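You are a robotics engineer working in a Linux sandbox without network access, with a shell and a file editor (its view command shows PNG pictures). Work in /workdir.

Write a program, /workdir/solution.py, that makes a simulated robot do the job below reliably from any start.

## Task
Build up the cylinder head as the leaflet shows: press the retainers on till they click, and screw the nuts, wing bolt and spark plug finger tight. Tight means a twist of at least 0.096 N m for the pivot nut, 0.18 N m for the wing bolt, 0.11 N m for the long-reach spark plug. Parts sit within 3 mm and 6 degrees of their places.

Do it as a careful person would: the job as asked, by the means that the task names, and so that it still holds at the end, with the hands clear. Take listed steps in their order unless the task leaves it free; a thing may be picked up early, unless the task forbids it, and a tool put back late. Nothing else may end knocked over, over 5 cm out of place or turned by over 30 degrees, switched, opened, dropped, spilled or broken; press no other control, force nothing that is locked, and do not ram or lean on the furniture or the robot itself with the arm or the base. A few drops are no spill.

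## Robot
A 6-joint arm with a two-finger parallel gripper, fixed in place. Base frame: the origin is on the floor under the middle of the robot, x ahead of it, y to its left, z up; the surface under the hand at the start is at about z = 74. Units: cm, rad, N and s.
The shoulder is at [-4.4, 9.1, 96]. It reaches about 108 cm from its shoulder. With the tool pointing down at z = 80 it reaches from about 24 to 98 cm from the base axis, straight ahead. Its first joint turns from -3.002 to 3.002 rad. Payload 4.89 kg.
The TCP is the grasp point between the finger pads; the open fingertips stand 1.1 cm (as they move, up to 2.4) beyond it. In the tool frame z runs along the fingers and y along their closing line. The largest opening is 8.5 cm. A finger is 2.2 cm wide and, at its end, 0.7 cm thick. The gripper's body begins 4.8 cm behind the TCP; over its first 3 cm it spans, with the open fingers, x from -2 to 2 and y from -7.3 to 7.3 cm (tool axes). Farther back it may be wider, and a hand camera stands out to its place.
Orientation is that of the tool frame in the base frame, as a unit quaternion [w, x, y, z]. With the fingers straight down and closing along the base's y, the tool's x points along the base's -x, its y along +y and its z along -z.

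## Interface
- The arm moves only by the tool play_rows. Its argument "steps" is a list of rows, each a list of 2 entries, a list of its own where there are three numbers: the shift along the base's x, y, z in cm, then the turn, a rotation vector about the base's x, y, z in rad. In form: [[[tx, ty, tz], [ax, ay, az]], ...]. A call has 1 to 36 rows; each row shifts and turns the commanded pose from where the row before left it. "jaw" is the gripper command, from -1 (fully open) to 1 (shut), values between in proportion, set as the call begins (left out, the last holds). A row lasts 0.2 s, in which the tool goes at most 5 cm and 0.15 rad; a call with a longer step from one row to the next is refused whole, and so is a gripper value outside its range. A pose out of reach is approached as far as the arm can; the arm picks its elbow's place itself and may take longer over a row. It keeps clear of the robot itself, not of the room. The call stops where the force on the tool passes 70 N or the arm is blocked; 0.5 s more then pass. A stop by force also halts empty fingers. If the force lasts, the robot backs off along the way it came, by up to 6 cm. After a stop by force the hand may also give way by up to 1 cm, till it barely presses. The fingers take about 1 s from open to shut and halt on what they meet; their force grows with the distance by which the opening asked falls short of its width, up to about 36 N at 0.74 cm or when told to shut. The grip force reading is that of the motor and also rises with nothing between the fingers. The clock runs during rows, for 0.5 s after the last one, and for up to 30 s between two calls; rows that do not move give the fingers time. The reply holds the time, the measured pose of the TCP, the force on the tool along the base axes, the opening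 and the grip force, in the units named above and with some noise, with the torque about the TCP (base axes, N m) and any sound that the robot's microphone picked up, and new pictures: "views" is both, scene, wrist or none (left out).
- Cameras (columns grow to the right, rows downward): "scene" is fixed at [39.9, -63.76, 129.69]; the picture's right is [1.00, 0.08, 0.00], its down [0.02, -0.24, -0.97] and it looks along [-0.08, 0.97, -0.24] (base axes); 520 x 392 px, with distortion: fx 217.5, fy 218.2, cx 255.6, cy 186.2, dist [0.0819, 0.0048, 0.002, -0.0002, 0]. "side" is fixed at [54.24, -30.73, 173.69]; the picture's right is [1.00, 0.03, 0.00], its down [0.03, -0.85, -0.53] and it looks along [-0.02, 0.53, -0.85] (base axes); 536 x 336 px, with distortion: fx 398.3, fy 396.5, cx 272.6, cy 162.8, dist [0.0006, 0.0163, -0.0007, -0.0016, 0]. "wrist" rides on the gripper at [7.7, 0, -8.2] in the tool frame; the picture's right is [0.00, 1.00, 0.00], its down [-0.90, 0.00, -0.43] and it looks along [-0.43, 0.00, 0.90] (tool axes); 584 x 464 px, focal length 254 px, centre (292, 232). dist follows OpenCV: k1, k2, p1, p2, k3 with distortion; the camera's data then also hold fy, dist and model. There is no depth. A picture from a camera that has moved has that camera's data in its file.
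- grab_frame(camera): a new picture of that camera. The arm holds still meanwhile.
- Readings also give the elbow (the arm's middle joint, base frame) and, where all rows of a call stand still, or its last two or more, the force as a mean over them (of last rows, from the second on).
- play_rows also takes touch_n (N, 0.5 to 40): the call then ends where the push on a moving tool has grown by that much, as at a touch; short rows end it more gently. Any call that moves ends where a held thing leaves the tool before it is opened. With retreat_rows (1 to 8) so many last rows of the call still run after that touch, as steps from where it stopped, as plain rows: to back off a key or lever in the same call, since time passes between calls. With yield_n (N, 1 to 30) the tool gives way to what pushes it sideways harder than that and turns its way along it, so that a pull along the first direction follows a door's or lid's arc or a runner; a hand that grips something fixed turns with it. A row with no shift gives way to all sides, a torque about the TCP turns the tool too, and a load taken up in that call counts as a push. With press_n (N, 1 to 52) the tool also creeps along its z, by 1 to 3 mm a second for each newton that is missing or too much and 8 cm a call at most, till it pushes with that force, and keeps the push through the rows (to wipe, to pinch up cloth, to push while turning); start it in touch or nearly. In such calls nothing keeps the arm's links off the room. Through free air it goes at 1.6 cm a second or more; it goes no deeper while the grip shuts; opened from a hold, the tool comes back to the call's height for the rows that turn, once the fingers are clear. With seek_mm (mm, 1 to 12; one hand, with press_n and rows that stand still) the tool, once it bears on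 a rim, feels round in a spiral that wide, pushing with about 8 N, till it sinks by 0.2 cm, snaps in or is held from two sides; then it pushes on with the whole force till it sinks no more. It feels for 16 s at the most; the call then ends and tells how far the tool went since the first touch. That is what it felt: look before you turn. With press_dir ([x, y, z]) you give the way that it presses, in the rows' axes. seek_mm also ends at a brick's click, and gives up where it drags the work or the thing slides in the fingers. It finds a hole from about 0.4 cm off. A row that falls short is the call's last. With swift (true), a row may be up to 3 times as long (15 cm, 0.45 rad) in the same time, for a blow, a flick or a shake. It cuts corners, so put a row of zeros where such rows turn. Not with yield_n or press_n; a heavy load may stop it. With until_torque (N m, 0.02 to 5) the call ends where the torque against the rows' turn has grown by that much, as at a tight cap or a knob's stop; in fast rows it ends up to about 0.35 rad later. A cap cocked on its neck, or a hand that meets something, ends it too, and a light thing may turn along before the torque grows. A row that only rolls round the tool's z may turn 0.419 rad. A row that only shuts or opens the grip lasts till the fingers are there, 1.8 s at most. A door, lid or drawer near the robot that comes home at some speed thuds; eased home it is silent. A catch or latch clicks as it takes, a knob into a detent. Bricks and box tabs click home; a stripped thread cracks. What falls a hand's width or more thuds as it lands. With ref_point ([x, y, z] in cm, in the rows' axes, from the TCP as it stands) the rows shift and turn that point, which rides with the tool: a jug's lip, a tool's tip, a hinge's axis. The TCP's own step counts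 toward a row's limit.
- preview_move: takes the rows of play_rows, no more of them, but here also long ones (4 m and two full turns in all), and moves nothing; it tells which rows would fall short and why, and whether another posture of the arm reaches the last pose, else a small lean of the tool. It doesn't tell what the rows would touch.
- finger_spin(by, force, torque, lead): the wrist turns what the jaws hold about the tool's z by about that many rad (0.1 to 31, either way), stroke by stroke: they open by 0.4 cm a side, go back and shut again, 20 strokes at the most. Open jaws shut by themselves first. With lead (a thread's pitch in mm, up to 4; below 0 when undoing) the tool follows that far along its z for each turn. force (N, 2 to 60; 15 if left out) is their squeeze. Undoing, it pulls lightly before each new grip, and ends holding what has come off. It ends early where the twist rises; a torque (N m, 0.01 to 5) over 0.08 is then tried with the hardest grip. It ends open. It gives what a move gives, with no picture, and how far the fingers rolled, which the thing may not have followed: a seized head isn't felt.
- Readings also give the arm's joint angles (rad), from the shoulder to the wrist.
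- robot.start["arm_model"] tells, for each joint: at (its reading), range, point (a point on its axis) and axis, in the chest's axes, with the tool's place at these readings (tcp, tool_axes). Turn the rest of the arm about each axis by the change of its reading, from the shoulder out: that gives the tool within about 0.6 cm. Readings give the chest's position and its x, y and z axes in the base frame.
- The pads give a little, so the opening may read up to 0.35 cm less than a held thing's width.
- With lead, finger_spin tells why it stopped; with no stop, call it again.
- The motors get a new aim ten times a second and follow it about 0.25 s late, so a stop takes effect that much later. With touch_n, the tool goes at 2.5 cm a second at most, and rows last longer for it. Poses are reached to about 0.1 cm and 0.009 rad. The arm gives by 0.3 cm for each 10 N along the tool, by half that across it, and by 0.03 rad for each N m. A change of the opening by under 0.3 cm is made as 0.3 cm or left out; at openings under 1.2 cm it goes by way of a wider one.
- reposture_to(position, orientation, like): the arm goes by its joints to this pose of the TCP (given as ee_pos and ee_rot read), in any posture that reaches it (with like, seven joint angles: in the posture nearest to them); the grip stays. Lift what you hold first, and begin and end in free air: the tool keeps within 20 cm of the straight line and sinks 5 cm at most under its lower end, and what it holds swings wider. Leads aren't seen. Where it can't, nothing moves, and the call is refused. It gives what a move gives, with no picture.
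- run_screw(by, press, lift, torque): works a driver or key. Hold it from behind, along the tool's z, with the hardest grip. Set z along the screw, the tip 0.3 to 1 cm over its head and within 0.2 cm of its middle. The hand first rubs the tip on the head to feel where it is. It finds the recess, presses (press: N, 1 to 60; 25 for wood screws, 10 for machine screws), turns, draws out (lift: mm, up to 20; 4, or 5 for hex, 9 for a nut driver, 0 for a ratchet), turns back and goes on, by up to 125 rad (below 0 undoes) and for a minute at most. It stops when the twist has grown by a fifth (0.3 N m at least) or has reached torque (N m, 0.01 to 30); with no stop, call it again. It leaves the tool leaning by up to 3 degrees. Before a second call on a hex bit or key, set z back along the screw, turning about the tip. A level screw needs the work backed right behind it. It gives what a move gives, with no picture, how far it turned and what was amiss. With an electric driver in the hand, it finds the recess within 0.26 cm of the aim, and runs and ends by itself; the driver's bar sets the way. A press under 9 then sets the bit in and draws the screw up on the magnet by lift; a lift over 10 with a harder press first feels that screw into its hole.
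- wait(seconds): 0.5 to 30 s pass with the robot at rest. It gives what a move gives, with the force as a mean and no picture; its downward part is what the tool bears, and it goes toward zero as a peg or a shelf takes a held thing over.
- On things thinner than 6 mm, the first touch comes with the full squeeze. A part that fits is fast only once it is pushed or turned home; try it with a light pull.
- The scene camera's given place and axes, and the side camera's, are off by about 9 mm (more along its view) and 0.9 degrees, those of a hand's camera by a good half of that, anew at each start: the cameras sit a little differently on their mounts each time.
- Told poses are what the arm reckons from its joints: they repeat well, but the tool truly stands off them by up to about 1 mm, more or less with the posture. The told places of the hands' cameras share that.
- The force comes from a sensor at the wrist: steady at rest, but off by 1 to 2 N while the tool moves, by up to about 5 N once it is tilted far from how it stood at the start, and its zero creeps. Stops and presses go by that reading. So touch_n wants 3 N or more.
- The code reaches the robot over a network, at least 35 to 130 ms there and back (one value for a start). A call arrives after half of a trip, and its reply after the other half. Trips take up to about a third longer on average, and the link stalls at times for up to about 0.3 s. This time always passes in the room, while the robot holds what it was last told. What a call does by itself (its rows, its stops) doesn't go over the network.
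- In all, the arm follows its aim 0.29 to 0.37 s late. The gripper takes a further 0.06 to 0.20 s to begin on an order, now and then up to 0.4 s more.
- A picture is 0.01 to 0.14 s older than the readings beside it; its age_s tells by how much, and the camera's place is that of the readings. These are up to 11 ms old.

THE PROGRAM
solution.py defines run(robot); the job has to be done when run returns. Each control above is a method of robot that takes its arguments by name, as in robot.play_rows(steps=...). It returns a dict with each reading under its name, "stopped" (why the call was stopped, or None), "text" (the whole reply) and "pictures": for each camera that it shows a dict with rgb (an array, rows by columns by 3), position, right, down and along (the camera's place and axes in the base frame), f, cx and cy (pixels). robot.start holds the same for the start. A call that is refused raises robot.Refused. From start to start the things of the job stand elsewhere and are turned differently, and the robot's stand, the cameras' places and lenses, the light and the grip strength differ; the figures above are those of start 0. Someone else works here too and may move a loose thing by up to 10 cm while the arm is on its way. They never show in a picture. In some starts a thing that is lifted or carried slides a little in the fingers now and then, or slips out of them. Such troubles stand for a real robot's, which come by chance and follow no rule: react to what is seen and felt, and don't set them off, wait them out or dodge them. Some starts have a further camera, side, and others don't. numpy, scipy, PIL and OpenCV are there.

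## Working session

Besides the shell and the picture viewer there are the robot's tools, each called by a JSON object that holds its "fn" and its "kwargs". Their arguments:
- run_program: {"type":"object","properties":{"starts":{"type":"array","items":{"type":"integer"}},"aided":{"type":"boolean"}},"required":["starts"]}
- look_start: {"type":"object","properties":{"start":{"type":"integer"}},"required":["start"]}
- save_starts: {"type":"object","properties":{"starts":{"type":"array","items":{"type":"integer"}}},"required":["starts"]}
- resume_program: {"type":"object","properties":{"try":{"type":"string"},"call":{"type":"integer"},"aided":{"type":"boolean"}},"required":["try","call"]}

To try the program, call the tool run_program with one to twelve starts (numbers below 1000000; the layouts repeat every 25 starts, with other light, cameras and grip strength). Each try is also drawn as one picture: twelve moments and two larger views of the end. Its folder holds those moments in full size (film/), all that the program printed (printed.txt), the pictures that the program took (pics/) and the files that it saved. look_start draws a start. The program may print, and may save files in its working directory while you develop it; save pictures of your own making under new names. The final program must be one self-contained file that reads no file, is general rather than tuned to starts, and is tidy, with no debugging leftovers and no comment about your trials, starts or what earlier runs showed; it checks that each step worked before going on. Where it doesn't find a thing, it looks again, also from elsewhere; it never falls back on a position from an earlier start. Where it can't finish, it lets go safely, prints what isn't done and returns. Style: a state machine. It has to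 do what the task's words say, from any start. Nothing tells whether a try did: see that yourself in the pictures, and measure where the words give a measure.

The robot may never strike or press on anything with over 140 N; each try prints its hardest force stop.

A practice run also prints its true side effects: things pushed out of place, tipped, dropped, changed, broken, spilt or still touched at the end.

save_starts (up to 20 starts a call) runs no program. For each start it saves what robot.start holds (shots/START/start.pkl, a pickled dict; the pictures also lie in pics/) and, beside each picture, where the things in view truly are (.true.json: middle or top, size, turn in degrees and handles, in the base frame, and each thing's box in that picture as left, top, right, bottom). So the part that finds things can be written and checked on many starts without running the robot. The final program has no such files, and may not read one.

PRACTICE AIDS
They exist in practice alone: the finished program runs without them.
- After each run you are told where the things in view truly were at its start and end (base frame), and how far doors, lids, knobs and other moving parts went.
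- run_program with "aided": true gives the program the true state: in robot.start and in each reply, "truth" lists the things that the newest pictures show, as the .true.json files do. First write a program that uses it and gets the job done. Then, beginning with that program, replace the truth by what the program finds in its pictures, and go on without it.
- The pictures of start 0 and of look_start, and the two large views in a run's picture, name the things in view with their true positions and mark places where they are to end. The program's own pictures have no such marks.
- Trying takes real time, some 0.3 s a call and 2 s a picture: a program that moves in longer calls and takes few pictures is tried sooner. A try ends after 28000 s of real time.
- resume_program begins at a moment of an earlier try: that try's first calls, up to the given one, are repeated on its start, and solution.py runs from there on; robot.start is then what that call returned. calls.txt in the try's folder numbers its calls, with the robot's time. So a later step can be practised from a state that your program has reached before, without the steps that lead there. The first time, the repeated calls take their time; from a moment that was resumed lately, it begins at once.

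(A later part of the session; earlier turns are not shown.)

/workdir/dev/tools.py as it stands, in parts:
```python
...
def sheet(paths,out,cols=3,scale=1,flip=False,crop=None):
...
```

```bash
cd /workdir; cat src/50_vision.py src/55_search.py
```

```text
# ---------------------------------------------------------------------------------------------
# Seeing
# ---------------------------------------------------------------------------------------------

# Brightness and two colour differences; the latter count for more, as shadows leave them alone.
OPPONENT = np.array([[1 / 3, 1 / 3, 1 / 3], [1.0, -1.0, 0.0], [0.35, 0.35, -0.7]], np.float32)


def gripper(opening):
    """The gripper's shape in the tool frame. It hides things; only its pads' edges are looked for."""
    tip, half = fingertip(opening), opening / 2
    spread = opening / MAX_OPENING

    def strip(depth, y0, y1):
        return oblong(depth, (y1 - y0) / 2) + (0, (y0 + y1) / 2)

    face = np.vstack([oblong(1.1, 1.875, 0.5)[:8], oblong(1.1, 1.875)[2:]])
    solids = [prism(oblong(3.9, 5.5, 2), -9, -5.6, role="plain")]
    for yaw in (0, np.pi):
        finger = [prism(face, -half - 0.74, -half - 0.04, (0, tip - 1.875)).moved(ON_EDGE),
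                  Solid(strip(0.9, half + 0.75, half + 1.9), strip(0.8, half + 0.75, half + 1.4),
                        tip - 3.8, tip - 0.7, "plain"),
                  Solid(strip(2.0, 0.4 + spread, 6.6), strip(1.5, half + 0.3, half + 2.8),
                        -6.5, tip - 4.2, "plain")]
        solids += [solid.moved(level(0, 0, 0, yaw)) for solid in finger]
    return Shape(solids)


def sample(image, pixels):
    """The image's values at any array of pixel positions."""
    flat = np.asarray(pixels, np.float32).reshape(-1, 2)
    padded = np.vstack([flat, np.zeros((-len(flat) % 512 + 512, 2), np.float32)]).reshape(-1, 512, 2)
    values = cv2.remap(image, padded, None, cv2.INTER_LINEAR)
    return values.reshape(-1, *image.shape[2:])[:len(flat)].reshape(*np.shape(pixels)[:-1], *image.shape[2:])


def edge_field(colour, noise):
    """At each pixel the edge's direction, doubled, as a vector that is near 1 long on a clear edge."""
    gx, gy = (cv2.Sobel(colour, cv2.CV_32F, *order, scale=1 / 8) for order in ((1, 0), (0, 1)))
    xx, yy, xy = (gx * gx).sum(2), (gy * gy).sum(2), (gx * gy).sum(2)
    return np.dstack([xx - yy, 2 * xy]) / (xx + yy + noise ** 2)[..., None]


def doubled(normals):
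    return np.stack([normals[..., 0] ** 2 - normals[..., 1] ** 2, 2 * normals[..., 0] * normals[..., 1]], -1)


def log_colour(colours):
    red, green, blue = np.log(colours.reshape(-1, 3) + 4.0).T
    return np.median([red - green, blue - green, (red + green + blue) / 3], 1)


class Camera:
    """How the wrist camera sits: as told, and how far it truly stands off that."""

    def __init__(self):
        self.offset = np.zeros(6)
        self.mounts = []

    def correction(self, offset=None):
        offset = self.offset if offset is None else offset
        return frame(rot(offset[3:]), offset[:3])

    @property
    def mount(self):
        mean = np.mean(self.mounts, 0)
        return frame(Rotation.from_matrix(mean[:3, :3]).as_matrix(), mean[:3, 3])


class View:
    """A picture of the wrist camera."""

    def __init__(self, camera, picture, tool, opening):
        axes = np.array([picture["right"], picture["down"], picture["along"]]).T
        self.camera = camera
        self.told = frame(Rotation.from_matrix(axes).as_matrix(), picture["position"])
        camera.mounts.append(inverse(tool) @ self.told)
        self.tool = self.told @ inverse(camera.mount)
        self.gripper = Thing("gripper", self.tool, gripper(opening))
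        self.rgb = np.ascontiguousarray(picture["rgb"], np.uint8)
        self.size = np.array(self.rgb.shape[1::-1])
        self.focal, self.centre = picture["f"], np.array([picture["cx"], picture["cy"]]) - 0.5
        self.colour = cv2.GaussianBlur(cv2.transform(self.rgb.astype(np.float32), OPPONENT), (0, 0), 0.8)
        slope = np.linalg.norm(np.diff(self.colour[:self.size[1] // 2], axis=1), axis=2)
        self.noise = np.float32(2.5 * np.median(slope))
        self.field = edge_field(self.colour, self.noise)
        self.usual = log_colour(self.rgb[:self.size[1] // 2:4, ::4])

    @property
    def pose(self):
        return self.told @ self.camera.correction()

    def project(self, points, pose=None):
        local = apply(inverse(self.pose if pose is None else pose), points)
        return self.centre + self.focal * local[..., :2] / np.maximum(local[..., 2:], 0.5)

    def inside(self, pixels, margin=4):
        return ((pixels > margin) & (pixels < self.size - margin)).all(-1)

    def open_area(self, things=(), margin=5):
        """1 at the pixels that neither the gripper nor one of the things covers."""
        area = np.ones(self.rgb.shape[:2], np.uint8)
        for thing in [self.gripper, *things]:
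            for corners in thing.shape.corners:
                hull = cv2.convexHull(self.project(apply(thing.pose, corners)).astype(np.int32))
                cv2.fillConvexPoly(area, hull, 0)
        return cv2.erode(area, np.ones((margin, margin), np.uint8))

    def features(self):
        """Rays to the picture's distinct spots, and their descriptors."""
        sift = cv2.SIFT_create(1200, contrastThreshold=0.008, enable_precise_upscale=True)
        spots, descriptors = sift.detectAndCompute(cv2.cvtColor(self.rgb, cv2.COLOR_RGB2GRAY),
                                                   self.open_area(margin=21))
        pixels = np.array([spot.pt for spot in spots]).reshape(-1, 2)
        return unit(np.c_[(pixels - self.centre) / self.focal, np.ones(len(pixels))]), descriptors


class Outline:
    """The edge points of a thing that one view should show, with their normals in the picture."""

    def __init__(self, thing, view, others):
        eye = view.pose[:3, 3]
        shown = thing.shape.outline(apply(inverse(thing.pose), eye))
        points = apply(thing.pose, thing.shape.edges[shown, 0])
        pixels = view.project(points)
        along = view.project(points + 0.01 * thing.shape.edges[shown, 1] @ thing.pose[:3, :3].T) - pixels
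        length = np.linalg.norm(along, axis=1)
        keep = view.inside(pixels) & (length > 0.003 * view.focal / np.linalg.norm(points - eye, axis=1))
        sight = unit(eye - thing.middle)
        for other in [view.gripper, *others]:
            aside = np.linalg.norm(np.cross(other.middle - thing.middle, sight))
            if other is not thing and keep.any() and aside < other.shape.radius + thing.shape.radius:
                keep[keep] = ~other.hides(points[keep], eye)
        self.view, self.index = view, shown[keep]
        self.share = keep.mean() if len(keep) else 0.0
        self.points = thing.shape.edges[self.index, 0]
        self.normals = unit(along[keep])[:, ::-1] * (1, -1)

    def agreement(self, poses):
        """For each pose of the thing, how well each point lies on an edge of its direction."""
        points = self.points @ poses[:, :3, :3].transpose(0, 2, 1) + poses[:, None, :3, 3]
        return (sample(self.view.field, self.view.project(points)) * doubled(self.normals)).sum(-1)

    def nearest_edges(self, pose, reach):
        """For each point the place along its normal where the picture has an edge, and its weight."""
        pixels = self.view.project(apply(pose, self.points))
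        steps = np.arange(-reach - 1, reach + 1.01, 0.5)
        across = pixels[:, None] + steps[:, None] * self.normals[:, None]
        sideways = (self.normals[:, ::-1] * (1, -1))[:, None]
        profile = sum(sample(self.view.colour, across + k * sideways) for k in (-1, 0, 1)) / 3
        slope = np.linalg.norm(profile[:, 2:] - profile[:, :-2], axis=2)
        middle = slope[:, 1:-1]
        peaks = np.where((middle >= slope[:, :-2]) & (middle >= slope[:, 2:]), middle, 0)
        merit = peaks / (peaks + 2 * self.view.noise) * np.exp(-0.5 * (steps[2:-2] / reach) ** 2)
        best, rows = merit.argmax(1), np.arange(len(pixels))
        before, peak, after = (slope[rows, best + k] for k in range(3))
        offset = steps[best + 2] + 0.25 * (before - after) / np.minimum(before - 2 * peak + after, -1e-6)
        strength = peaks[rows, best] ** 2
        return ((pixels * self.normals).sum(1) + np.where(strength > 0, offset, 0),
                strength / (strength + (2 * self.view.noise) ** 2))


class Doubt:
    """How far a pose may be off: spreads along and about three axes through a pivot."""

    def __init__(self, pose, pivot, shift, turn, axes=np.eye(3)):
        self.pose, self.pivot = pose, pivot
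        self.shifts, self.turns = axes * np.asarray(shift, float), axes * np.asarray(turn, float)

    def poses(self, amounts):
        """The poses that are off by so many spreads, six numbers to a row."""
        turn = Rotation.from_rotvec(amounts[:, 3:] @ self.turns.T).as_matrix()
        poses = np.tile(np.eye(4), (len(amounts), 1, 1))
        poses[:, :3, :3] = turn @ self.pose[:3, :3]
        poses[:, :3, 3] = self.pivot + turn @ (self.pose[:3, 3] - self.pivot) + amounts[:, :3] @ self.shifts.T
        return poses


def outlines(thing, views, others):
    found = [Outline(thing, view, others) for view in views]
    return [outline for outline in found if len(outline.points) >= 8]


def likeness(thing, views, others):
    """How well the views show the thing's edges where it stands: 0 by chance, 1 at best."""
    values = [outline.agreement(thing.pose[None])[0] for outline in outlines(thing, views, others)]
    return float(np.concatenate(values).mean()) if values else 0.0


def fit(thing, views, others, doubt, tries=400):
    """Moves the thing, within the doubt, to where its edges lie on those of the pictures."""
    amounts, scatter = np.zeros(6), 1.0
    random = np.random.default_rng(0)
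    for _ in range(3 if tries else 0):
        thing.pose = doubt.poses(amounts[None])[0]
        seen = outlines(thing, views, others)
        if not seen:
            return
        trials = amounts + np.vstack([np.zeros(6), scatter * random.normal(size=(tries, 6))])
        merit = np.hstack([outline.agreement(doubt.poses(trials)) for outline in seen]).mean(1)
        amounts = trials[np.argmax(merit - 0.003 * (trials ** 2).sum(1))]
        scatter *= 0.4
    for reach in (3.0, 2.0, 1.5, 1.5):
        thing.pose = doubt.poses(amounts[None])[0]
        seen = outlines(thing, views, others)
        if not seen:
            return
        targets, weights = np.hstack([outline.nearest_edges(thing.pose, reach) for outline in seen])
        for _ in range(3):
            poses = doubt.poses(amounts + np.vstack([np.zeros(6), 0.01 * np.eye(6)]))
            places = np.hstack([(outline.view.project(outline.points @ poses[:, :3, :3].transpose(0, 2, 1)
                                                      + poses[:, None, :3, 3]) * outline.normals).sum(-1)
                                for outline in seen])
            error, slopes = targets - places[0], (places[1:] - places[0]) / 0.01
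            weighted = slopes * weights / (1 + (error / (0.35 * reach)) ** 2)
            amounts = amounts + np.linalg.solve(weighted @ slopes.T + 4 * np.eye(6), weighted @ error - 4 * amounts)
    thing.pose = doubt.poses(amounts[None])[0]


def calibrate(camera, views):
    """Finds how the camera truly sits from spots that several views share. Gives the table's height."""
    features = [view.features() for view in views]
    pairs = []
    for (a, (rays_a, keys_a)), (b, (rays_b, keys_b)) in itertools.combinations(zip(views, features), 2):
        if 4 < gap(a.told, b.told) < 45 and min(len(rays_a), len(rays_b)) > 2:
            pairs += [(a.told, rays_a[best.queryIdx], b.told, rays_b[best.trainIdx])
                      for best, second in cv2.BFMatcher().knnMatch(keys_a, keys_b, k=2)
                      if best.distance < 0.72 * second.distance]
    if len(pairs) < 40:
        return None
    told_a, rays_a, told_b, rays_b = map(np.array, zip(*pairs))

    def sights(offset):
        a, b = told_a @ camera.correction(offset), told_b @ camera.correction(offset)
        return (a[:, :3, 3], np.einsum("nij,nj->ni", a[:, :3, :3], rays_a),
                b[:, :3, 3], np.einsum("nij,nj->ni", b[:, :3, :3], rays_b))

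    def misses(offset):
        eye_a, a, eye_b, b = sights(offset)
        across_a, across_b = np.cross(unit(eye_b - eye_a), a), np.cross(unit(eye_b - eye_a), b)
        miss = (across_a * b).sum(1) / np.sqrt((across_a ** 2 + across_b ** 2).sum(1) + 1e-6)
        return np.r_[views[0].focal * miss, offset * np.repeat([0.6, 30], 3)]

    for scale in (4, 1.5, 0.5):
        camera.offset = least_squares(misses, camera.offset, loss="cauchy", f_scale=scale,
                                      x_scale=np.repeat([1, 0.02], 3)).x
    eye_a, a, eye_b, b = sights(camera.offset)
    normal = np.cross(a, b)
    good = (abs(misses(camera.offset)[:-6]) < 1) & (np.linalg.norm(normal, axis=1) > 0.15)
    ranges = (np.cross(eye_b - eye_a, b) * normal).sum(1)[good] / (normal ** 2).sum(1)[good]
    heights = eye_a[good, 2] + ranges * a[good, 2]
    if len(heights) < 20:
        return None
    support = np.exp(-((heights[:, None] - heights) / 0.25) ** 2).sum(1)
    return float(np.median(heights[abs(heights - heights[support.argmax()]) < 0.3]))


class Chart:
    """The views' edges laid onto level planes over a square of the table, to search things on."""

    def __init__(self, views, table, centre, half, cell, known=()):
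        self.table, self.cell = table, cell
        self.count = fft.next_fast_len(int(2 * half / cell))
        self.corner = np.asarray(centre[:2]) - cell * self.count / 2
        self.views = [(view, view.open_area(known).astype(np.float32)) for view in views]
        self.spectra = {}

    def spectrum(self, height):
        if height not in self.spectra:
            total = np.zeros((self.count, self.count, 2), np.float32)
            weights = np.full((self.count, self.count), 0.02, np.float32)
            steps = self.cell * np.arange(self.count, dtype=np.float32)
            for view, area in self.views:
                back = inverse(view.pose)
                origin = apply(back, [*self.corner, self.table + height])
                plane = np.c_[back[:3, :2] * self.cell, origin]
                lens = np.array([[view.focal, 0, view.centre[0]], [0, view.focal, view.centre[1]], [0, 0, 1]])
                colour, shown = (cv2.warpPerspective(image, lens @ plane, weights.shape,
                                                     flags=cv2.INTER_LINEAR | cv2.WARP_INVERSE_MAP)
                                 for image in (view.colour, area))
                x, y, z = (view.pose[:3, 3] - [*self.corner, self.table + height]).astype(np.float32)
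                squared = (steps - x) ** 2 + (steps[:, None] - y) ** 2 + z ** 2
                weight = cv2.erode(shown, None) * (z ** 2 / squared) ** 2 * (900 / squared)
                weight *= origin[2] + back[2, 0] * steps + back[2, 1] * steps[:, None] > 1
                total += weight[..., None] * edge_field(colour, view.noise * view.focal * self.cell / np.sqrt(squared))
                weights += weight
            field = cv2.GaussianBlur(total / weights[..., None], (0, 0), 0.6)
            self.spectra[height] = fft.fft2(field[..., 0] + 1j * field[..., 1])
        return self.spectra[height]

    def search(self, kind, rest, period, count):
        """The likeliest poses of a thing that rests so, turned any way about the vertical."""
        shape = SHAPES[kind]
        rest = shifted(rest, -apply(rest, shape.middle) * [1, 1, 0])
        edges = shape.edges[shape.outline(apply(inverse(rest), 500 * UP))]
        points, directions = apply(rest, edges[:, 0]), edges[:, 1] @ rest[:3, :3].T
        grade = 1.5 * self.cell
        heights = np.round(np.round(points[:, 2] / grade) * grade, 2)
        useful = np.hypot(directions[:, 0], directions[:, 1]) > 0.5
        layers = sorted(set(heights), key=lambda height: -(useful & (heights == height)).sum())[:3]
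        useful &= np.isin(heights, layers)
        places = (points[:, 0] + 1j * points[:, 1]) / self.cell
        phases = -np.exp(2j * np.arctan2(directions[:, 1], directions[:, 0])) / useful.sum()
        best = np.zeros((self.count, self.count), np.float32)
        yaws = np.zeros_like(best)
        turns = max(1, int(period * abs(places).max() / 2))
        for yaw in np.arange(turns) * period / turns:
            product = 0
            for height in layers:
                chosen = useful & (heights == height)
                cells = np.round(places[chosen] * np.exp(1j * yaw))
                kernel = np.zeros(best.shape, np.complex64)
                np.add.at(kernel, (cells.imag.astype(int), cells.real.astype(int)), phases[chosen] * np.exp(2j * yaw))
                product = product + self.spectrum(height) * fft.fft2(kernel).conj()
            match = fft.ifft2(product).real
            yaws[match > best] = yaw
            np.maximum(best, match, out=best)
        reach = int(0.9 / self.cell) * 2 + 3
        rows, columns = np.nonzero((best == cv2.dilate(best, np.ones((reach, reach)))) & (best > 0.1))
        order = np.argsort(-best[rows, columns])[:count]
        self.last = best[rows, columns][order]
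        return [level(*(self.corner + self.cell * np.array([column, row])), self.table, yaws[row, column]) @ rest
                for row, column in zip(rows[order], columns[order])]


def lying(kind, pitch=0.0, roll=0.0, lift=0.0):
    """A part's pose on its side, with its top end toward +x."""
    pose = frame(rot([0, np.pi / 2 - pitch, 0]) @ rot(roll * UP))
    return shifted(pose, (lift - apply(pose, np.vstack(SHAPES[kind].corners))[:, 2].min()) * UP)


# How things rest, each with the turn after which it looks the same: first as they are laid out,
# then as they may lie after a fall.
STANDING = level(0, 0, 0)
FULL = 2 * np.pi
RESTS = {
    "head": [(STANDING, FULL)],
    "rack": [(STANDING, FULL)],
    "leaflet": [(frame(rot([0, -LEAFLET_SLOPE, 0])), FULL)],
    "cover": [(STANDING, np.pi)],
    "gasket": [(level(0, 0, STAND_HEIGHT), np.pi), (STANDING, np.pi)],
    "spring": [(STANDING, 0), (lying("spring"), np.pi)],
    "retainer": [(STANDING, 0), (lying("retainer"), np.pi)],
    "nut": [(STANDING, 60 * DEG), (lying("nut"), np.pi)],
    "rocker": [(STANDING, FULL), (lying("rocker", roll=90 * DEG), FULL)],
    "rod": [(lying("rod"), np.pi)],
    "bolt": [(lying("bolt", 4 * DEG, 90 * DEG), FULL), (lying("bolt", 4 * DEG, 90 * DEG, 0.65), FULL)],
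    "plug": [(lying("plug"), FULL), (lying("plug", lift=0.65), FULL)],
}
# Each thing's colour against the bench's: the logarithms of red over green, of blue over green,
# and of the brightness.
STEEL = (-0.1, 0.12, 0.0)
TINTS = {
    "head": (-0.11, 0.14, -0.2), "rack": (-0.29, 0.41, -0.1), "leaflet": (-0.15, 0.18, 0.5),
    "cover": (0.71, 0.12, -0.4), "gasket": (0.2, -0.11, -0.2), "spring": (-0.38, -0.16, -0.3),
    "retainer": (0.02, 0.07, -0.75), "rocker": (0.02, -0.22, -0.2), "nut": STEEL, "rod": STEEL,
    "bolt": STEEL, "plug": STEEL,
}


def tint(thing, seen):
    """The thing's colour just inside its edges, against the picture's usual colour."""
    tints = []
    for outline in seen:
        point, _, first, second = thing.shape.edges[outline.index].transpose(1, 0, 2)
        inner = np.vstack([point + 0.22 * way for way in (-unit(first + second), unit(first - second))])
        inner = inner[thing.shape.contains(inner)]
        if len(inner):
            view = outline.view
            colours = sample(view.rgb, view.project(apply(thing.pose, inner)))
            tints.append(log_colour(colours) - view.usual)
    return np.median(tints, 0) if tints else np.full(3, 9.0)
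```

```bash
cd /workdir; cat dev/vlib.py; echo ------; cat dev/aidlib.py; echo ------; cat dev/collect.py
```

```text
import sys,pickle,glob,time,os; sys.path.insert(0,'dev')
for f in sorted(glob.glob('src/[1-5]*.py'))+['dev/aidlib.py']: exec(compile(open(f).read(),f,'exec'))
def load_run(path,tags=None):
    A=pickle.load(open(path+'/data.pkl','rb')); cam=Camera(); VS=[]
    for d in A['D']:
        if tags and d['tag'].split()[0] not in tags: continue
        v=View(cam,d['pic'],d['pose'],d['width']); v.tag=d['tag']; v.truth=d['truth']; v.target=d.get('target'); VS.append(v)
    cf=path+'/cal.pkl'
    if os.path.exists(cf): cam.offset=pickle.load(open(cf,'rb'))
    else:
        z=calibrate(cam,[v for v in VS if v.tag in('start','over','survey','head')])
        cam.offset[:3]-=(z-74)*VS[0].told[2,:3]; pickle.dump(cam.offset,open(cf,'wb'))
    T={}
    for d in A['D']:
        if d['tag'].startswith(('above','pre')): break
        for t in d['truth']: T[(t['name'],tuple(t['centre']))]=t
    things=fixtures(T.values())+[truth_thing(t) for t in T.values() if t['name'].split()[0] in KIND]
    return cam,VS,things
def overlay(v,things,others=(),centre=None,R=60,S=4,gain=1.3):
    if centre is None: im=v.rgb; o=np.zeros(2)
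    else:
        c=np.round(v.project(centre)); o=c-R
        im=cv2.getRectSubPix(v.rgb,(2*R+1,2*R+1),tuple(map(float,c)))
    im=np.clip(cv2.resize(im,None,fx=S,fy=S,interpolation=cv2.INTER_CUBIC)*gain,0,255).astype(np.uint8)
    for t in things:
        ol=Outline(t,v,[x for x in others if x is not t])
        for p in (v.project(apply(t.pose,ol.points))-o+.5)*S-.5:
            cv2.circle(im,(int(round(p[0])),int(round(p[1]))),1 if S>1.5 else 0,(0,255,255),-1)
    return im
def grid(ims,cols,out='/tmp/a.png'):
    h=max(i.shape[0] for i in ims); w=max(i.shape[1] for i in ims); rows=-(-len(ims)//cols)
    S=np.zeros((rows*h,cols*w,3),np.uint8)
    for k,im in enumerate(ims): S[k//cols*h:k//cols*h+im.shape[0],k%cols*w:k%cols*w+im.shape[1]]=im
    cv2.imwrite(out,S[...,::-1])
def others(things,t): return [x for x in things if x is not t]
RUNS=sorted(glob.glob('runs/029_*'))
def resting(t,s=0.15):
    if t.kind in('bolt','plug') or not t.upright:
        return Doubt(t.pose,t.middle,(s,s,0.1),(0.03,0.03,0.03),rot(azimuth(t.pose[:3,2])*UP))
    if t.kind=='rod': return Doubt(t.pose,t.pose[:3,3],(.05,.05,0.03),(0.02,0.02,0))
    return Doubt(t.pose,t.middle,(s,s,0.03),(0,0,0 if t.kind in('spring','retainer') else 0.05))
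def closeviews(VS,t): return [v for v in VS if v.target is not None and np.linalg.norm(v.target[:2]-t.middle[:2])<1.0]
def bestviews(t,VS,oth,n=5):
    VS=[v for v in VS if v.inside(v.project(t.middle),-2*t.shape.radius)]
    O=outlines(t,sorted(VS,key=lambda v:np.linalg.norm(v.pose[:3,3]-t.middle))[:2*n],oth)
    O.sort(key=lambda o:-o.share/np.linalg.norm(o.view.pose[:3,3]-t.middle))
    return [o.view for o in O[:n]]
------
KIND={'green':'spring','push':'rod','rocker':'rocker','cork':'gasket','red':'cover','spring':'retainer','pivot':'nut','wing':'bolt','long-reach':'plug','cylinder':'leaflet'}
def truth_thing(t):
    kind=KIND[t['name'].split()[0]]; c=np.array(t['centre'],float); yaw=t['yaw']*DEG; tilt=t['tilt']*DEG
    if kind=='leaflet':
        a=yaw+np.pi/2
        return Thing(kind,frame(rot(a*UP)@rot([0,-LEAFLET_SLOPE,0]),np.r_[c[:2],74]-9.65*heading(a)))
    if kind in('bolt','plug'): R=rot(yaw*UP)@rot([tilt,0,0])
    elif t['tilt']>20: R=rot(yaw*UP)@rot([tilt,0,0])
    elif kind in('rocker','gasket','cover'): R=rot((yaw+np.pi/2)*UP)
    else: R=rot(yaw*UP)
    th=Thing(kind,frame(R,c))
    mid=th.shape.middle.copy()
    if kind=='rocker': mid[0]=0.05
    th.pose=frame(R,c-R@mid)
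    if th.upright and abs(th.pose[2,3]-74)<0.12: th.pose[2,3]=74
    return th
def fixtures(things):
    rods=[t for t in things if t['name']=='push rod']
    a=(rods[0]['yaw']+90)*DEG; R=rot(a*UP)
    r1=max([R.T@np.array(t['centre']) for t in rods],key=lambda v:v[1])
    H=frame(R,np.r_[(R@(r1-[8,-22,0]))[:2],74])
    return [Thing('head',H),Thing('rack',H@level(8,-29.4,0)),Thing('stand',H@level(-7,21,0))]
------
import pickle,time
def run(robot):
    arm=Arm(robot); bench=Bench(74.0); P=Planner(arm,bench); D=[]; T={}
    def keep(tag,r):
        for t in r.get('truth',[]):
            for k in [k for k in T if k[0]==t['name'] and np.linalg.norm(np.array(k[1])-t['centre'])<1.5]: del T[k]
            T[(t['name'],tuple(t['centre']))]=t
        D.append(dict(tag=tag,pic=r['pictures']['wrist'],truth=r.get('truth',[]),pose=arm.pose.copy(),width=arm.width))
    keep('start',robot.start)
    def view(tag,pose,opening=8.5,skip=()):
        path=P.route(pose,opening,skip)
        if path is None: print('no route',tag); return
        arm.aim=arm.pose
        arm.play(path,rest=2,jaw=1-2*opening/8.5)
        arm.picture(); keep(tag,arm.reply)
    az0=azimuth(arm.pose[:3,3]); z=max(arm.pose[2,3],112)
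    t0=time.time()
    side=-np.sign(az0)
    view('over',frame(hand(az0),55*heading(az0)+z*UP))
    view('over',frame(hand(az0+side*60*DEG),70*heading(az0+side*10*DEG)+z*UP))
    L=list(T.values())
    if sum(t['name']=='push rod' for t in L)<2:
        keep('both',robot.play_rows(steps=[STILL],views='both')); L=list(T.values())
    fx=fixtures(L); H=fx[0].pose; az1=azimuth(H[:3,3])
    if abs(az1-az0)>25*DEG:
        a=np.round(az1/(30*DEG))*30*DEG
        view('over',frame(hand(a),55*heading(a)+z*UP))
        view('over',frame(hand(a+side*60*DEG),70*heading(a+side*10*DEG)+z*UP))
    yaw=azimuth(H[:3,0])
    lf=Thing('leaflet',H@level(20.2,-2,0)@frame(rot([0,-LEAFLET_SLOPE,0])))
    bench.things=fx+[lf]
    spots=[(x,y,0) for x,ys in ((-25,(15,-15,-40)),(-5,(-40,-15,15)),(12,(15,-15,-40))) for y in ys]
    spots+=[(10,-50,90),(10,-28,90),(10,-8,90),(10,18,-90),(-15,18,-90),(-15,-8,-90),(-15,-28,-90),(-15,-48,90)]
    for x,y,w in spots:
        R=hand(yaw+w*DEG); cam=apply(H,(x,y,30)); p=cam-R@np.array([7.7,0,-8.2])
        for pull in range(0,30,2):
            pose=frame(R,p-pull*heading(azimuth(p)))
            if P.clearance([pose],8.5)[0]>2.5: view('survey',pose); break
        else: print('no spot',x,y,w)
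    top=apply(H,(0,0,20.5)); last=P.kinematics.solve([frame(hand(yaw),top)])[2][0]
    for k in (-135,-45,45,135): view('head',frame(hand(yaw+last-k*DEG),top))
    parts=[truth_thing(t) for t in T.values() if t['name'].split()[0] in KIND and not t['name'].startswith('cyl')]
    bench.things=[fx[0],fx[1],lf]+parts
    for p in sorted(parts,key=lambda p:azimuth(p.middle)):
        g=P.grasps(p,True) or P.grasps(p,False)
        if not g: print('no grasp',p.kind); continue
        g=g[0]
        R=hand(tilt_and_yaw(g.pose)[1]); top=max(apply(p.pose,p.points())[:,2])
        for h in (15,17,19,22,26):
            pose=frame(R,np.r_[p.middle[:2],top+h]-R@np.array([7.7,0,-8.2]))
            if P.clearance([pose],g.opening)[0]<-50: pose=shifted(pose,-6*heading(azimuth(pose[:3,3])))
            if P.clearance([pose],g.opening)[0]>1.5: view('above '+p.kind,pose,g.opening); D[-1]['target']=p.middle; break
        view('pre '+p.kind,shifted(g.pose,APPROACH*UP),g.opening)
        D[-1]['target']=p.middle
    pickle.dump(dict(D=D,H=H,start={k:v for k,v in robot.start.items() if k not in('pictures',)}),open('data.pkl','wb'))
    print('done',len(D),arm.reply['t'])
```

View /workdir/start0/pics/000_side.png

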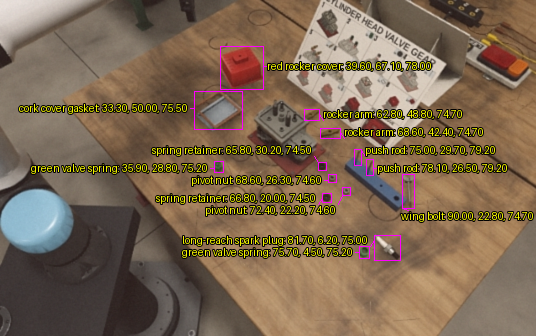

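```bash
cd /workdir; cat dev/xbase.py; for i in 6 7 8 9 10 11 12; do echo "#### x$i"; cat dev/x$i.py; done
```

```text
import numpy as np, cv2, pickle
from scipy.spatial.transform import Rotation as Rot

def R_of(q): return Rot.from_quat([q[1],q[2],q[3],q[0]]).as_matrix()
DOWN = np.diag([-1.,1,-1])
def Rz(a): return Rot.from_rotvec([0,0,a]).as_matrix()
Z3=[[0,0,0],[0,0,0]]
class X:
    def __init__(s, robot):
        s.robot=robot; s.r=robot.start; s.n=0
    @property
    def p(s): return np.array(s.r['ee_pos'],float)
    @property
    def R(s): return R_of(s.r['ee_rot'])
    def log(s,tag=''):
        r=s.r
        skip=('joint','elbow','chest','ee_rot')
        print(tag, ' | '.join(l for l in r['text'].split('\n') if not l.startswith(skip)), '| STOP', r['stopped'])
    def rows(s, rows, tag='', **kw):
        s.r = s.robot.play_rows(steps=[[list(map(float,a)),list(map(float,b))] for a,b in rows], **kw); s.log(tag); return s.r
    def goto(s, p, R=None, v=4.5, tag='', still=2, **kw):
        if R is None: R=s.R
        rv = Rot.from_matrix(R @ s.R.T).as_rotvec(); d = np.array(p)-s.p
        n = int(max(1, np.ceil(max(np.linalg.norm(d)/v, np.linalg.norm(rv)/0.14))))
        rows = [[d/n, rv/n]]*n + [Z3]*still
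        while rows:
            k = dict(kw)
            if len(rows)>36: k.pop('views',None)
            s.rows(rows[:36], tag, **k); rows = rows[36:]
            if s.r['stopped']: break
        return s.r
    def jaw(s,w,n=6,**kw):
        return s.rows([Z3]*n,'jaw %.2f'%w,jaw=float(np.clip(1-2*w/8.5,-1,1)),**kw)
    def campose(s,pos, along, right):
        along = np.array(along,float); along/=np.linalg.norm(along)
        right = np.array(right,float); right -= along*(right@along); right/=np.linalg.norm(right)
        down = np.cross(along,right)
        C = np.array([right,down,along]).T
        Ct = np.array([[0,1,0],[-0.9031,0,-0.4294],[-0.4294,0,0.9031]]).T
        R = C @ Ct.T
        return np.array(pos) - R @ np.array([7.7,0,-8.2]), R
    def camview(s,pos, along, right):
        return s.goto(*s.campose(pos,along,right),views='wrist')
    def lookat(s,P,dist,along,right):
        along=np.array(along,float); along/=np.linalg.norm(along)
        return s.camview(np.array(P)-along*dist,along,right)
    def fine(s,p,R=None,n=3,**kw):
        if R is None: R=s.R
        s.goto(p,R)
        for i in range(n):
            if np.linalg.norm(s.p-p)<0.025: break
            s.goto(p,R,tag='fine')
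        if kw: s.rows([Z3],**kw)
    def down(s,d,step=0.1,**kw):
        n=int(np.ceil(abs(d)/step))
        return s.rows([[[0,0,-d/n],[0,0,0]]]*n,'down',**kw)
    def truth(s,name):
        r=s.rows([Z3],views='both')
        for t in r.get('truth',[]):
            if name in t['name']: print('TRUTH',t['name'],t['centre'],t['yaw'],t['tilt'])
    def pick(s,xy,ztip,w,yaw=0,jaw=1):
        R=Rz(yaw)@DOWN
        s.goto([s.p[0],s.p[1],max(s.p[2],100)]); s.goto([*xy,100],R,jaw=1-2*w/8.5)
        s.fine(np.array([*xy,ztip+2.44+3.5]),R,views='wrist')
        s.goto([*xy,ztip+2.44],R,v=1,touch_n=8)
        s.rows([Z3]*4,'grip',jaw=jaw,views='wrist')
        s.goto([*xy,100],R,views='wrist')
#### x6
def Ry(a): return Rot.from_rotvec([0,a,0]).as_matrix()
def run(robot):
    x=X(robot)
    H=np.array([71.1,-19.93,74])
    def place(sy,R):
        T=H+[0,2.6*sy,0]
        x.goto([T[0],T[1],100],R)
        x.goto(T+[0,0,16.4+0.3+2.44],R,views='wrist')
        x.truth('rocker')
        x.down(3.5,0.1,touch_n=5,views='wrist')
        if x.p[2]>91.5: x.rows([Z3]*4,'seek',press_n=5,seek_mm=3,views='wrist')
        x.truth('rocker')
        x.jaw(2.6)
        x.goto(x.p+[0,0,6],views='wrist')
        x.truth('rocker')
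    x.goto(x.p,Rz(-1.5)@DOWN)
    place(1,Rz(np.pi)@DOWN)
    x.goto([70,-30,100],Rz(-1.57)@DOWN)
    # far rocker, tool leaning outward about its own y and x
    x.jaw(3.2)
    a=np.arctan2(-55.3,86)
    R=Rot.from_rotvec(np.array([np.sin(a),-np.cos(a),0])*0.0).as_matrix()
    R=Ry(-0.3)@Rz(np.radians(-86))@DOWN
    x.goto([76,-50,92],Rz(np.radians(-86))@DOWN)
    print(robot.preview_move(steps=[[list(np.array([86,-55.3,77])-x.p),[0,-0.3,0]]])['text'])
    x.pick((71.6,-38.6),74.35,3.2,yaw=np.radians(5))
    T=H+[0,2.6,0]
    x.goto([T[0],T[1],100],DOWN)
    x.goto(T+[0,0,16.4+0.35+2.44],DOWN,views='wrist')
    x.truth('nut')
    x.down(2,0.06,touch_n=5,views='wrist')
    x.truth('nut')
    for i in range(4):
        x.r=robot.finger_spin(by=20,force=15,torque=0.14,lead=1.25); x.log('spin')
        x.truth('nut')
    x.goto(x.p+[0,0,6],views='wrist')
#### x7
def run(robot):
    x=X(robot)
    H=np.array([71.05,-19.97,74])
    x.jaw(8.5)
    x.goto([64,-10,102],DOWN)
    x.lookat([64,1,75.7],18,[0,0,-1],[0,1,0])
    x.lookat([64,1,75.7],18,[0.7,0,-1],[0,1,0])
    x.lookat([64,1,75.7],20,[0,-0.7,-1],[1,0,0])
    x.goto(x.p+[0,0,10])
    x.lookat([81.6,6.3,82],18,[0.1,0,-1],[0,1,0])
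    x.lookat([81.6,6.3,80],20,[1,0,-0.8],[0,1,0])
    x.goto(x.p+[0,0,15])
    x.lookat([80,-23,75],26,[0,-0.3,-1],[1,0,0])
    x.goto([70,-40,105],DOWN)
    x.lookat([78.6,-62.1,75],17,[0.35,-0.3,-1],[0.3,1,0])
    x.lookat([78.6,-62.1,75],17,[0.8,-0.3,-1],[0.3,1,0])
    x.goto([70,-40,105],DOWN)
    R=Rz(np.pi/2)@DOWN
    x.goto([59,1,100],R,jaw=1-2*2.2/8.5)
    x.goto([59.05,1,80],R,views='wrist')
    x.goto([59.05,1,75.3+2.44],R,v=0.3,touch_n=4)
    x.jaw(0,views='wrist')
    x.goto([59.05,1,80],R,v=1,views='both')
    x.truth('gasket')
    x.goto([59.05,1,98],R)
    T=H+[-4.95,0,0]
    x.goto([T[0],T[1],98],R,views='wrist')
    x.truth('gasket')
    x.goto(T+[0,0,11.5+2.44],R,v=1,touch_n=4,views='wrist')
    x.down(1.5,0.05,touch_n=4,views='wrist')
    x.truth('gasket')
    x.jaw(1.4)
    x.truth('gasket')
    x.goto(x.p+[0,0,10],v=1,views='wrist')
    x.truth('gasket')
#### x8
def lean(az,lam):
    e=np.array([np.cos(az),np.sin(az),0]); up=np.array([0,0,1.])
    z=-np.cos(lam)*up+np.sin(lam)*e; xx=np.cos(lam)*e+np.sin(lam)*up
    return np.array([xx,np.cross(z,xx),z]).T
def T_(x,name):
    r=x.rows([Z3],views='both')
    return [t for t in r['truth'] if name in t['name']][0]
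def run(robot):
    x=X(robot)
    H=np.array([61.05,-9.97,74])
    t=T_(x,'gasket'); a=np.radians(t['yaw']+180)
    P=np.array(t['centre'])+4.95*np.array([-np.sin(a),np.cos(a),0])
    R=Rz(a)@DOWN
    x.goto([P[0],P[1],100],R,jaw=1-2*2.2/8.5)
    x.goto([P[0],P[1],80],R)
    x.goto([P[0],P[1],75.3+2.44],R,v=0.3,touch_n=4)
    x.jaw(0)
    x.goto([P[0],P[1],80],R,v=1)
    x.goto([P[0],P[1],98],R)
    R=Rz(np.pi/2)@DOWN
    T=H+[-4.95,0,0]
    x.goto([T[0],T[1],98],R)
    x.goto(T+[0,0,11.5+2.44],R,v=1,touch_n=4)
    x.down(1.5,0.05,touch_n=4)
    x.jaw(1.4)
    x.goto(x.p+[0,0,14],v=2)
    x.truth('gasket')
    t=T_(x,'rocker cover'); a=np.radians(t['yaw']+180); P=t['centre']
    R=Rz(a)@DOWN
    x.goto([P[0],P[1],102],R,jaw=1-2*5.5/8.5)
    x.goto([P[0],P[1],74+6.9+2.33],R,v=1.5,touch_n=5,views='wrist')
    x.jaw(0,views='wrist')
    x.goto([P[0],P[1],103],R,v=2,views='wrist')
    x.truth('cover')
    R=Rz(np.pi/2)@DOWN
    x.goto([H[0],H[1],103],R,views='both')
    x.truth('cover')
    x.goto(H+[0,0,11.5+6.9+2.33],R,v=1,touch_n=4,views='wrist')
    x.down(2,0.06,touch_n=5,views='wrist')
    x.jaw(5.5)
    x.goto(x.p+[0,0,10],v=2)
    x.truth('cover')
#### x9
def lean(az,lam):
    e=np.array([np.cos(az),np.sin(az),0]); up=np.array([0,0,1.])
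    z=-np.cos(lam)*up+np.sin(lam)*e; xx=np.cos(lam)*e+np.sin(lam)*up
    return np.array([xx,np.cross(z,xx),z]).T
def T_(x,name):
    r=x.rows([Z3],views='both')
    return [t for t in r['truth'] if name in t['name']][0]
def run(robot):
    x=X(robot)
    H=np.array([61.05,-9.97,74])
    x.goto([62,-42,100],DOWN)
    x.lookat(H+[8,-34,3],16,[0,0,-1],[0,1,0])
    x.goto([50,-50,100],DOWN)
    t=T_(x,'bolt'); az=np.radians(t['yaw']+90); lam=np.radians(45)
    e=np.array([np.cos(az),np.sin(az),0])
    C=np.array(t['centre']); C[2]=74.72
    ax=e*np.cos(0.087)-np.array([0,0,np.sin(0.087)])
    tip=C+4.85*ax
    R=lean(az,lam)
    corner=C-0.95*e; corner[2]=74.15
    P=corner+1.1*R[:,0]-2.44*R[:,2]
    x.goto([P[0],P[1],96],R,jaw=1-2*2.6/8.5,views='wrist')
    x.goto(P+[0,0,4],R,views='wrist')
    x.goto(P,R,v=0.5,touch_n=4)
    x.jaw(0,views='both')
    tip_t=x.R.T@(tip-x.p); ax_t=x.R.T@ax
    x.goto(P+[0,0,3],R,v=1)
    x.goto(P+[0,0,16],R,views='both')
    x.truth('bolt')
    R2=lean(np.pi,-(np.pi/2-lam-0.087))
    print('axis',R2@ax_t)
    hole=H+[8,-31.45,3]
    x.goto(hole+[0,0,10]-R2@tip_t,R2,views='both')
    x.truth('bolt')
    x.goto(hole+[0,0,0.6]-R2@tip_t,R2,v=1.5,touch_n=4,views='wrist')
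    x.truth('bolt')
    x.down(3.8,0.12,touch_n=4,views='wrist')
    x.truth('bolt')
#### x10
def T_(x,name):
    r=x.rows([Z3],views='both')
    return [t for t in r['truth'] if name in t['name']][0]
def run(robot):
    x=X(robot)
    H=np.array([61.05,-9.97,74])
    x.jaw(2.6)
    x.truth('bolt')
    x.goto(x.p-6*x.R[:,2],v=1,views='wrist')
    x.truth('bolt')
    x.goto([66,-42,98],DOWN,jaw=1-2*5.2/8.5)
    t=T_(x,'bolt'); print(t)
    R=Rz(np.radians(t['yaw']-90))@DOWN
    P=np.array([69.05,-41.45,74+8.4+2.3])
    x.goto(P+[0,0,4],R,views='wrist')
    x.goto(P,R,v=0.5,touch_n=4,views='wrist')
    x.jaw(0,views='wrist')
    x.truth('bolt')
    x.goto(P+[0,0,4],R,v=0.5)
    x.goto(P+[0,0,21],R,views='wrist')
    x.truth('bolt')
    x.goto([H[0],H[1],P[2]+21],R,views='wrist')
    x.truth('bolt')
    x.goto([H[0]-0.03,H[1]-0.08,P[2]+18.9],R,v=1,views='wrist')
    x.down(1.5,0.06,touch_n=4)
    x.truth('bolt')
    if not x.r['stopped']: x.down(6.5,0.2,touch_n=4)
    x.truth('bolt')
#### x11
def yaw(x): return np.arctan2(x.R[1,1],x.R[0,1])
def run(robot):
    x=X(robot)
    x.jaw(3.2)
    x.goto(x.p+[0,0,8],v=1.5)
    x.rows([[[0,0,0],[0,0,0.35]]]*8+[Z3])
    lam=np.radians(12)
    A=np.array([61.02,-18.97,74+10.05])
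    def pose(th):
        R=Rz(th)@Rot.from_rotvec([lam,0,0]).as_matrix()@Rz(np.pi/2)@DOWN
        return A-1.9*R[:,2],R
    p,R=pose(np.radians(28))
    x.goto(p+[0,0,6],R)
    x.goto(p,R,v=0.5,touch_n=4,views='wrist')
    x.truth('plug')
    for s in range(2):
        print('open',x.r['torque'])
        x.jaw(0)
        th=28
        for k in range(28):
            ref=A-x.p
            x.r=robot.play_rows(steps=[[[0,0,0],[0,0,-np.radians(2)]]]+[Z3]*2,ref_point=list(map(float,ref))); th-=2
            print(th,x.r['torque'],x.r['width'],x.r['stopped'],'heard' in x.r['text'],x.r['wrist_force'])
            if x.r['torque'][2]>0.33: break
        x.truth('plug')
        x.jaw(3.2)
        x.truth('plug')
        if th>-28: break
        x.goto(p,R)
#### x12
def lean(az,lam):
    e=np.array([np.cos(az),np.sin(az),0]); up=np.array([0,0,1.])
    z=-np.cos(lam)*up+np.sin(lam)*e; xx=np.cos(lam)*e+np.sin(lam)*up
    return np.array([xx,np.cross(z,xx),z]).T
def T_(x,name):
    r=x.rows([Z3],views='both')
    return [t for t in r['truth'] if name in t['name']][0]
def run(robot):
    x=X(robot)
    H=np.array([61.05,-9.97,74])
    x.jaw(4.5)
    x.goto(x.p+[0,0,8],v=1.5)
    x.truth('bolt')
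    x.goto([50,-40,104],DOWN)
    t=T_(x,'plug'); az=np.radians(t['yaw']+90); lam=np.radians(45)
    e=np.array([np.cos(az),np.sin(az),0])
    C=np.array(t['centre']); C[2]=75.05
    ax=e
    tip=C+4.05*ax
    R=lean(az,lam)
    corner=C-2.0*e; corner[2]=74.15
    P=corner+1.1*R[:,0]-2.44*R[:,2]
    x.goto([P[0],P[1],96],R,jaw=1-2*3/8.5,views='wrist')
    x.goto(P+[0,0,4],R,views='wrist')
    x.goto(P,R,v=0.5,touch_n=4)
    x.jaw(0,views='both')
    tip_t=x.R.T@(tip-x.p); ax_t=x.R.T@ax
    x.goto(P+[0,0,3],R,v=1)
    x.goto(P+[0,0,16],R,views='both')
    x.truth('plug')
    R2=lean(np.pi,-(np.pi/2-lam))
    hole=H+[8,-36.6,3]
    x.goto(hole+[0,0,10]-R2@tip_t,R2,views='both')
    x.truth('plug')
    x.goto(hole+[0,0,0.6]-R2@tip_t,R2,v=1.5,touch_n=4,views='wrist')
    x.truth('plug')
    x.down(3.8,0.12,touch_n=4,views='wrist')
    x.truth('plug')
    x.jaw(3)
    x.truth('plug')
    x.goto(x.p-6*x.R[:,2],v=1,views='wrist')
    x.goto([66,-46,98],DOWN)
    t=T_(x,'plug'); print('TRUTH',t)
    R=Rz(np.pi/2)@DOWN
    P=np.array([69.05,-46.57,t['centre'][2]+1.5+2.44])
    x.goto(P+[0,0,5],R,views='wrist')
    x.goto(P,R,v=0.5,touch_n=4,views='wrist')
    x.jaw(0,views='wrist')
    x.truth('plug')
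    x.goto(P+[0,0,3],R,v=0.5)
    x.goto([P[0],P[1],98],R,views='wrist')
    x.goto([H[0],H[1]-8.95,98],R,views='wrist')
    x.truth('plug')
    x.goto([H[0],H[1]-8.95,74+9+4.05+1.5+2.44],R,v=1,views='wrist',touch_n=4)
    x.down(2.5,0.08,touch_n=4,views='wrist')
    x.truth('plug')
```

```bash
cd /workdir; cat dev/tools.py; ls runs/023_start15 runs/026_start15; cat runs/026_start15/printed.txt | cut -c1-200 | head -60; tail -5 runs/026_start15/calls.txt | cut -c1-300
```

```text
import numpy as np, cv2, json, glob, pickle
def load(path):
    c = json.load(open(path.replace('.png','.json')))
    c['rgb'] = cv2.imread(path)[...,::-1].copy()
    for k in ('position','right','down','along'): c[k]=np.array(c[k],float)
    return c
def ray(c,u,v):
    d = c['along'] + c['right']*(u-c['cx'])/c['f'] + c['down']*(v-c['cy'])/c['f']
    return d/np.linalg.norm(d)
def proj(c,P):
    d=np.asarray(P,float)-c['position']
    z=d@c['along']
    return np.stack([c['cx']+c['f']*(d@c['right'])/z, c['cy']+c['f']*(d@c['down'])/z],-1)
def onz(c,u,v,z):
    d=ray(c,u,v); return c['position']+d*(z-c['position'][2])/d[2]
def tri(obs):
    A=np.zeros((3,3)); b=np.zeros(3)
    for c,u,v in obs:
        d=ray(c,u,v); M=np.eye(3)-np.outer(d,d); A+=M; b+=M@c['position']
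    P=np.linalg.solve(A,b)
    return P,[np.round(proj(c,P)-[u,v],1) for c,u,v in obs]
def sheet(paths,out,cols=3,scale=1,flip=False,crop=None):
    ims=[]
    for p in paths:
        im=cv2.imread(p)
        if crop: im=im[crop[1]:crop[3],crop[0]:crop[2]]
        if flip: im=im[::-1,::-1]
        im=cv2.resize(im,None,fx=scale,fy=scale,interpolation=cv2.INTER_CUBIC)
        cv2.putText(im,p.split('/')[-1][:-4],(5,18),0,0.6,(0,255,255),2)
        ims.append(im)
    h=max(i.shape[0] for i in ims); w=max(i.shape[1] for i in ims)
    rows=-(-len(ims)//cols)
    S=np.zeros((rows*h,cols*w,3),np.uint8)
    for k,im in enumerate(ims): S[k//cols*h:k//cols*h+im.shape[0],k%cols*w:k%cols*w+im.shape[1]]=im
    cv2.imwrite(out,S)
runs/023_start15:
calls.txt
film
film.png
pics
printed.txt
solution.py

runs/026_start15:
calls.txt
film
film.png
pics
printed.txt
solution.py
jaw 3.20 t: 601.3 | ee_pos: [61.01, -18.94, 89.58] | wrist_force: [0.2, 0.5, 0.4] | mean force: [0.25, 0.32, 0.4] | torque: [-0.08, 0.06, 0.02] | width: 3.24 | gripper_force: 0.1 | STOP None
 t: 603.6 | ee_pos: [61.0, -18.92, 97.51] | wrist_force: [0.5, 0.1, -0.4] | mean force: [0.31, 0.2, -0.12] | torque: [-0.03, 0.09, 0.0] | width: 3.24 | gripper_force: 0.0 | STOP None
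 t: 606.0 | ee_pos: [61.01, -18.92, 97.5] | wrist_force: [0.6, 0.2, 0.2] | torque: [-0.04, 0.11, -0.01] | width: 3.24 | gripper_force: 0.0 | STOP None
 t: 608.3 | ee_pos: [61.18, -19.39, 91.95] | wrist_force: [0.7, 0.1, 0.1] | mean force: [0.66, 0.09, -0.02] | torque: [-0.02, 0.11, 0.03] | width: 3.24 | gripper_force: 0.0 | STOP None
 t: 612.0 | ee_pos: [61.19, -19.23, 85.94] | wrist_force: [0.2, 0.0, 0.3] | mean force: [0.39, 0.09, 0.04] | torque: [0.0, 0.03, 0.01] | width: 3.24 | gripper_force: 0.0 | STOP None
 t: 612.9 | ee_pos: [61.19, -19.22, 85.94] | wrist_force: [0.3, 0.3, 0.1] | mean force: [0.28, 0.12, 0.15] | torque: [-0.04, 0.06, 0.01] | width: 3.24 | gripper_force: 0.0 | STOP None
TRUTH long-reach spark plug [61.0, -19.0, 84.7] 106.0 0
open [-0.04, 0.06, 0.01]
jaw 0.00 t: 615.2 | ee_pos: [61.14, -19.26, 85.95] | wrist_force: [-1.4, -1.0, 0.1] | mean force: [-0.92, -0.59, 0.15] | torque: [-0.07, 0.15, -0.01] | width: 2.23 | gripper_force: 26.4 | STOP None
26 [-0.1, 0.21, 0.01] 2.23 None False [1.2, -0.1, 0.0]
24 [-0.04, 0.16, -0.03] 2.2 None False [0.9, -0.1, -0.1]
22 [-0.09, 0.13, -0.06] 2.16 None False [0.7, 0.0, 0.2]
20 [-0.06, 0.13, 0.11] 2.09 None False [0.7, 0.2, 0.7]
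18 [-0.05, 0.15, 0.12] 2.09 None False [0.7, 0.0, 0.4]
16 [-0.09, 0.08, 0.13] 2.09 None False [0.2, 0.2, 0.3]
14 [-0.03, 0.07, 0.13] 2.09 None False [0.2, 0.0, 0.1]
12 [-0.07, 0.13, 0.16] 2.09 None False [0.5, 0.4, 0.2]
10 [-0.02, 0.11, 0.19] 2.09 None False [0.5, 0.1, 0.2]
8 [0.0, 0.1, 0.19] 2.09 None False [0.7, -0.2, 0.5]
6 [-0.08, 0.15, 0.21] 2.09 None False [1.1, 0.2, 1.0]
4 [-0.05, 0.15, 0.18] 2.05 None False [0.7, 0.2, 0.7]
2 [-0.07, 0.16, 0.21] 2.05 None False [0.6, 0.4, 0.5]
0 [-0.09, 0.17, 0.28] 2.05 None False [1.1, 0.6, 0.0]
-2 [-0.07, 0.08, 0.44] 2.09 None False [0.7, 0.9, 0.6]
 t: 635.3 | ee_pos: [61.0, -19.31, 85.94] | wrist_force: [0.9, 1.4, 0.7] | mean force: [0.81, 1.12, 0.61] | torque: [-0.12, 0.11, 0.5] | width: 2.09 | gripper_force: 26.4 | STOP None
TRUTH long-reach spark plug [61.0, -19.0, 84.6] 90.0 0
jaw 3.20 t: 637.4 | ee_pos: [60.99, -19.31, 85.94] | wrist_force: [0.9, 0.3, 0.6] | mean force: [1.07, 0.28, 0.56] | torque: [-0.05, 0.14, 0.04] | width: 3.17 | gripper_force: 0.0 | STOP None
 t: 638.3 | ee_pos: [60.99, -19.31, 85.94] | wrist_force: [1.2, 0.1, 0.5] | mean force: [1.1, 0.09, 0.5] | torque: [-0.02, 0.18, 0.04] | width: 3.17 | gripper_force: 0.0 | STOP None
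TRUTH long-reach spark plug [61.0, -19.0, 84.6] 90.0 0
219 633.1 s play_rows
220 634.4 s play_rows
221 635.3 s play_rows
222 637.4 s play_rows
223 638.3 s play_rows
```

```bash
cd /workdir; for r in 011_start1 013_start1 016_start15 017_start15 019_start15 020_start15 023_start15; do echo $r; ls runs/$r/pics | grep wrist.png | tr '\n' ' '; echo; done
```

```text
011_start1
176_wrist.png 177_wrist.png 179_wrist.png 182_wrist.png 183_wrist.png 184_wrist.png 185_wrist.png 188_wrist.png 189_wrist.png 194_wrist.png 196_wrist.png 199_wrist.png 200_wrist.png 201_wrist.png 202_wrist.png 205_wrist.png 206_wrist.png 208_wrist.png 209_wrist.png 210_wrist.png 211_wrist.png 212_wrist.png 220_wrist.png 222_wrist.png 223_wrist.png 224_wrist.png 
013_start1
273_wrist.png 276_wrist.png 277_wrist.png 278_wrist.png 281_wrist.png 282_wrist.png 284_wrist.png 286_wrist.png 287_wrist.png 290_wrist.png 292_wrist.png 294_wrist.png 295_wrist.png 297_wrist.png 298_wrist.png 299_wrist.png 300_wrist.png 301_wrist.png 303_wrist.png 304_wrist.png 305_wrist.png 
016_start15
071_wrist.png 073_wrist.png 076_wrist.png 077_wrist.png 078_wrist.png 080_wrist.png 082_wrist.png 083_wrist.png 084_wrist.png 085_wrist.png 086_wrist.png 087_wrist.png 088_wrist.png 089_wrist.png 
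017_start15
094_wrist.png 096_wrist.png 097_wrist.png 098_wrist.png 100_wrist.png 101_wrist.png 102_wrist.png 103_wrist.png 104_wrist.png 106_wrist.png 107_wrist.png 108_wrist.png 109_wrist.png 110_wrist.png 112_wrist.png 114_wrist.png 
019_start15
120_wrist.png 122_wrist.png 127_wrist.png 130_wrist.png 133_wrist.png 136_wrist.png 138_wrist.png 139_wrist.png 
020_start15
131_wrist.png 151_wrist.png 
023_start15
161_wrist.png 164_wrist.png 166_wrist.png 167_wrist.png 168_wrist.png 170_wrist.png 172_wrist.png 173_wrist.png 174_wrist.png 175_wrist.png 176_wrist.png 177_wrist.png 178_wrist.png 179_wrist.png 181_wrist.png 182_wrist.png 184_wrist.png 185_wrist.png 186_wrist.png 187_wrist.png 188_wrist.png 190_wrist.png 191_wrist.png 192_wrist.png 193_wrist.png 194_wrist.png 195_wrist.png 
```

```bash
cd /workdir; python -c "
import sys; sys.path.insert(0,'dev')
from tools import *
sheet(['runs/011_start1/pics/179_wrist.png','runs/011_start1/pics/183_wrist.png','runs/011_start1/pics/201_wrist.png','runs/013_start1/pics/273_wrist.png','runs/013_start1/pics/295_wrist.png','runs/016_start15/pics/077_wrist.png','runs/016_start15/pics/085_wrist.png','runs/017_start15/pics/109_wrist.png','runs/023_start15/pics/176_wrist.png'],'/tmp/a.png',cols=3,scale=1)"
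```

```text
(no output)
```

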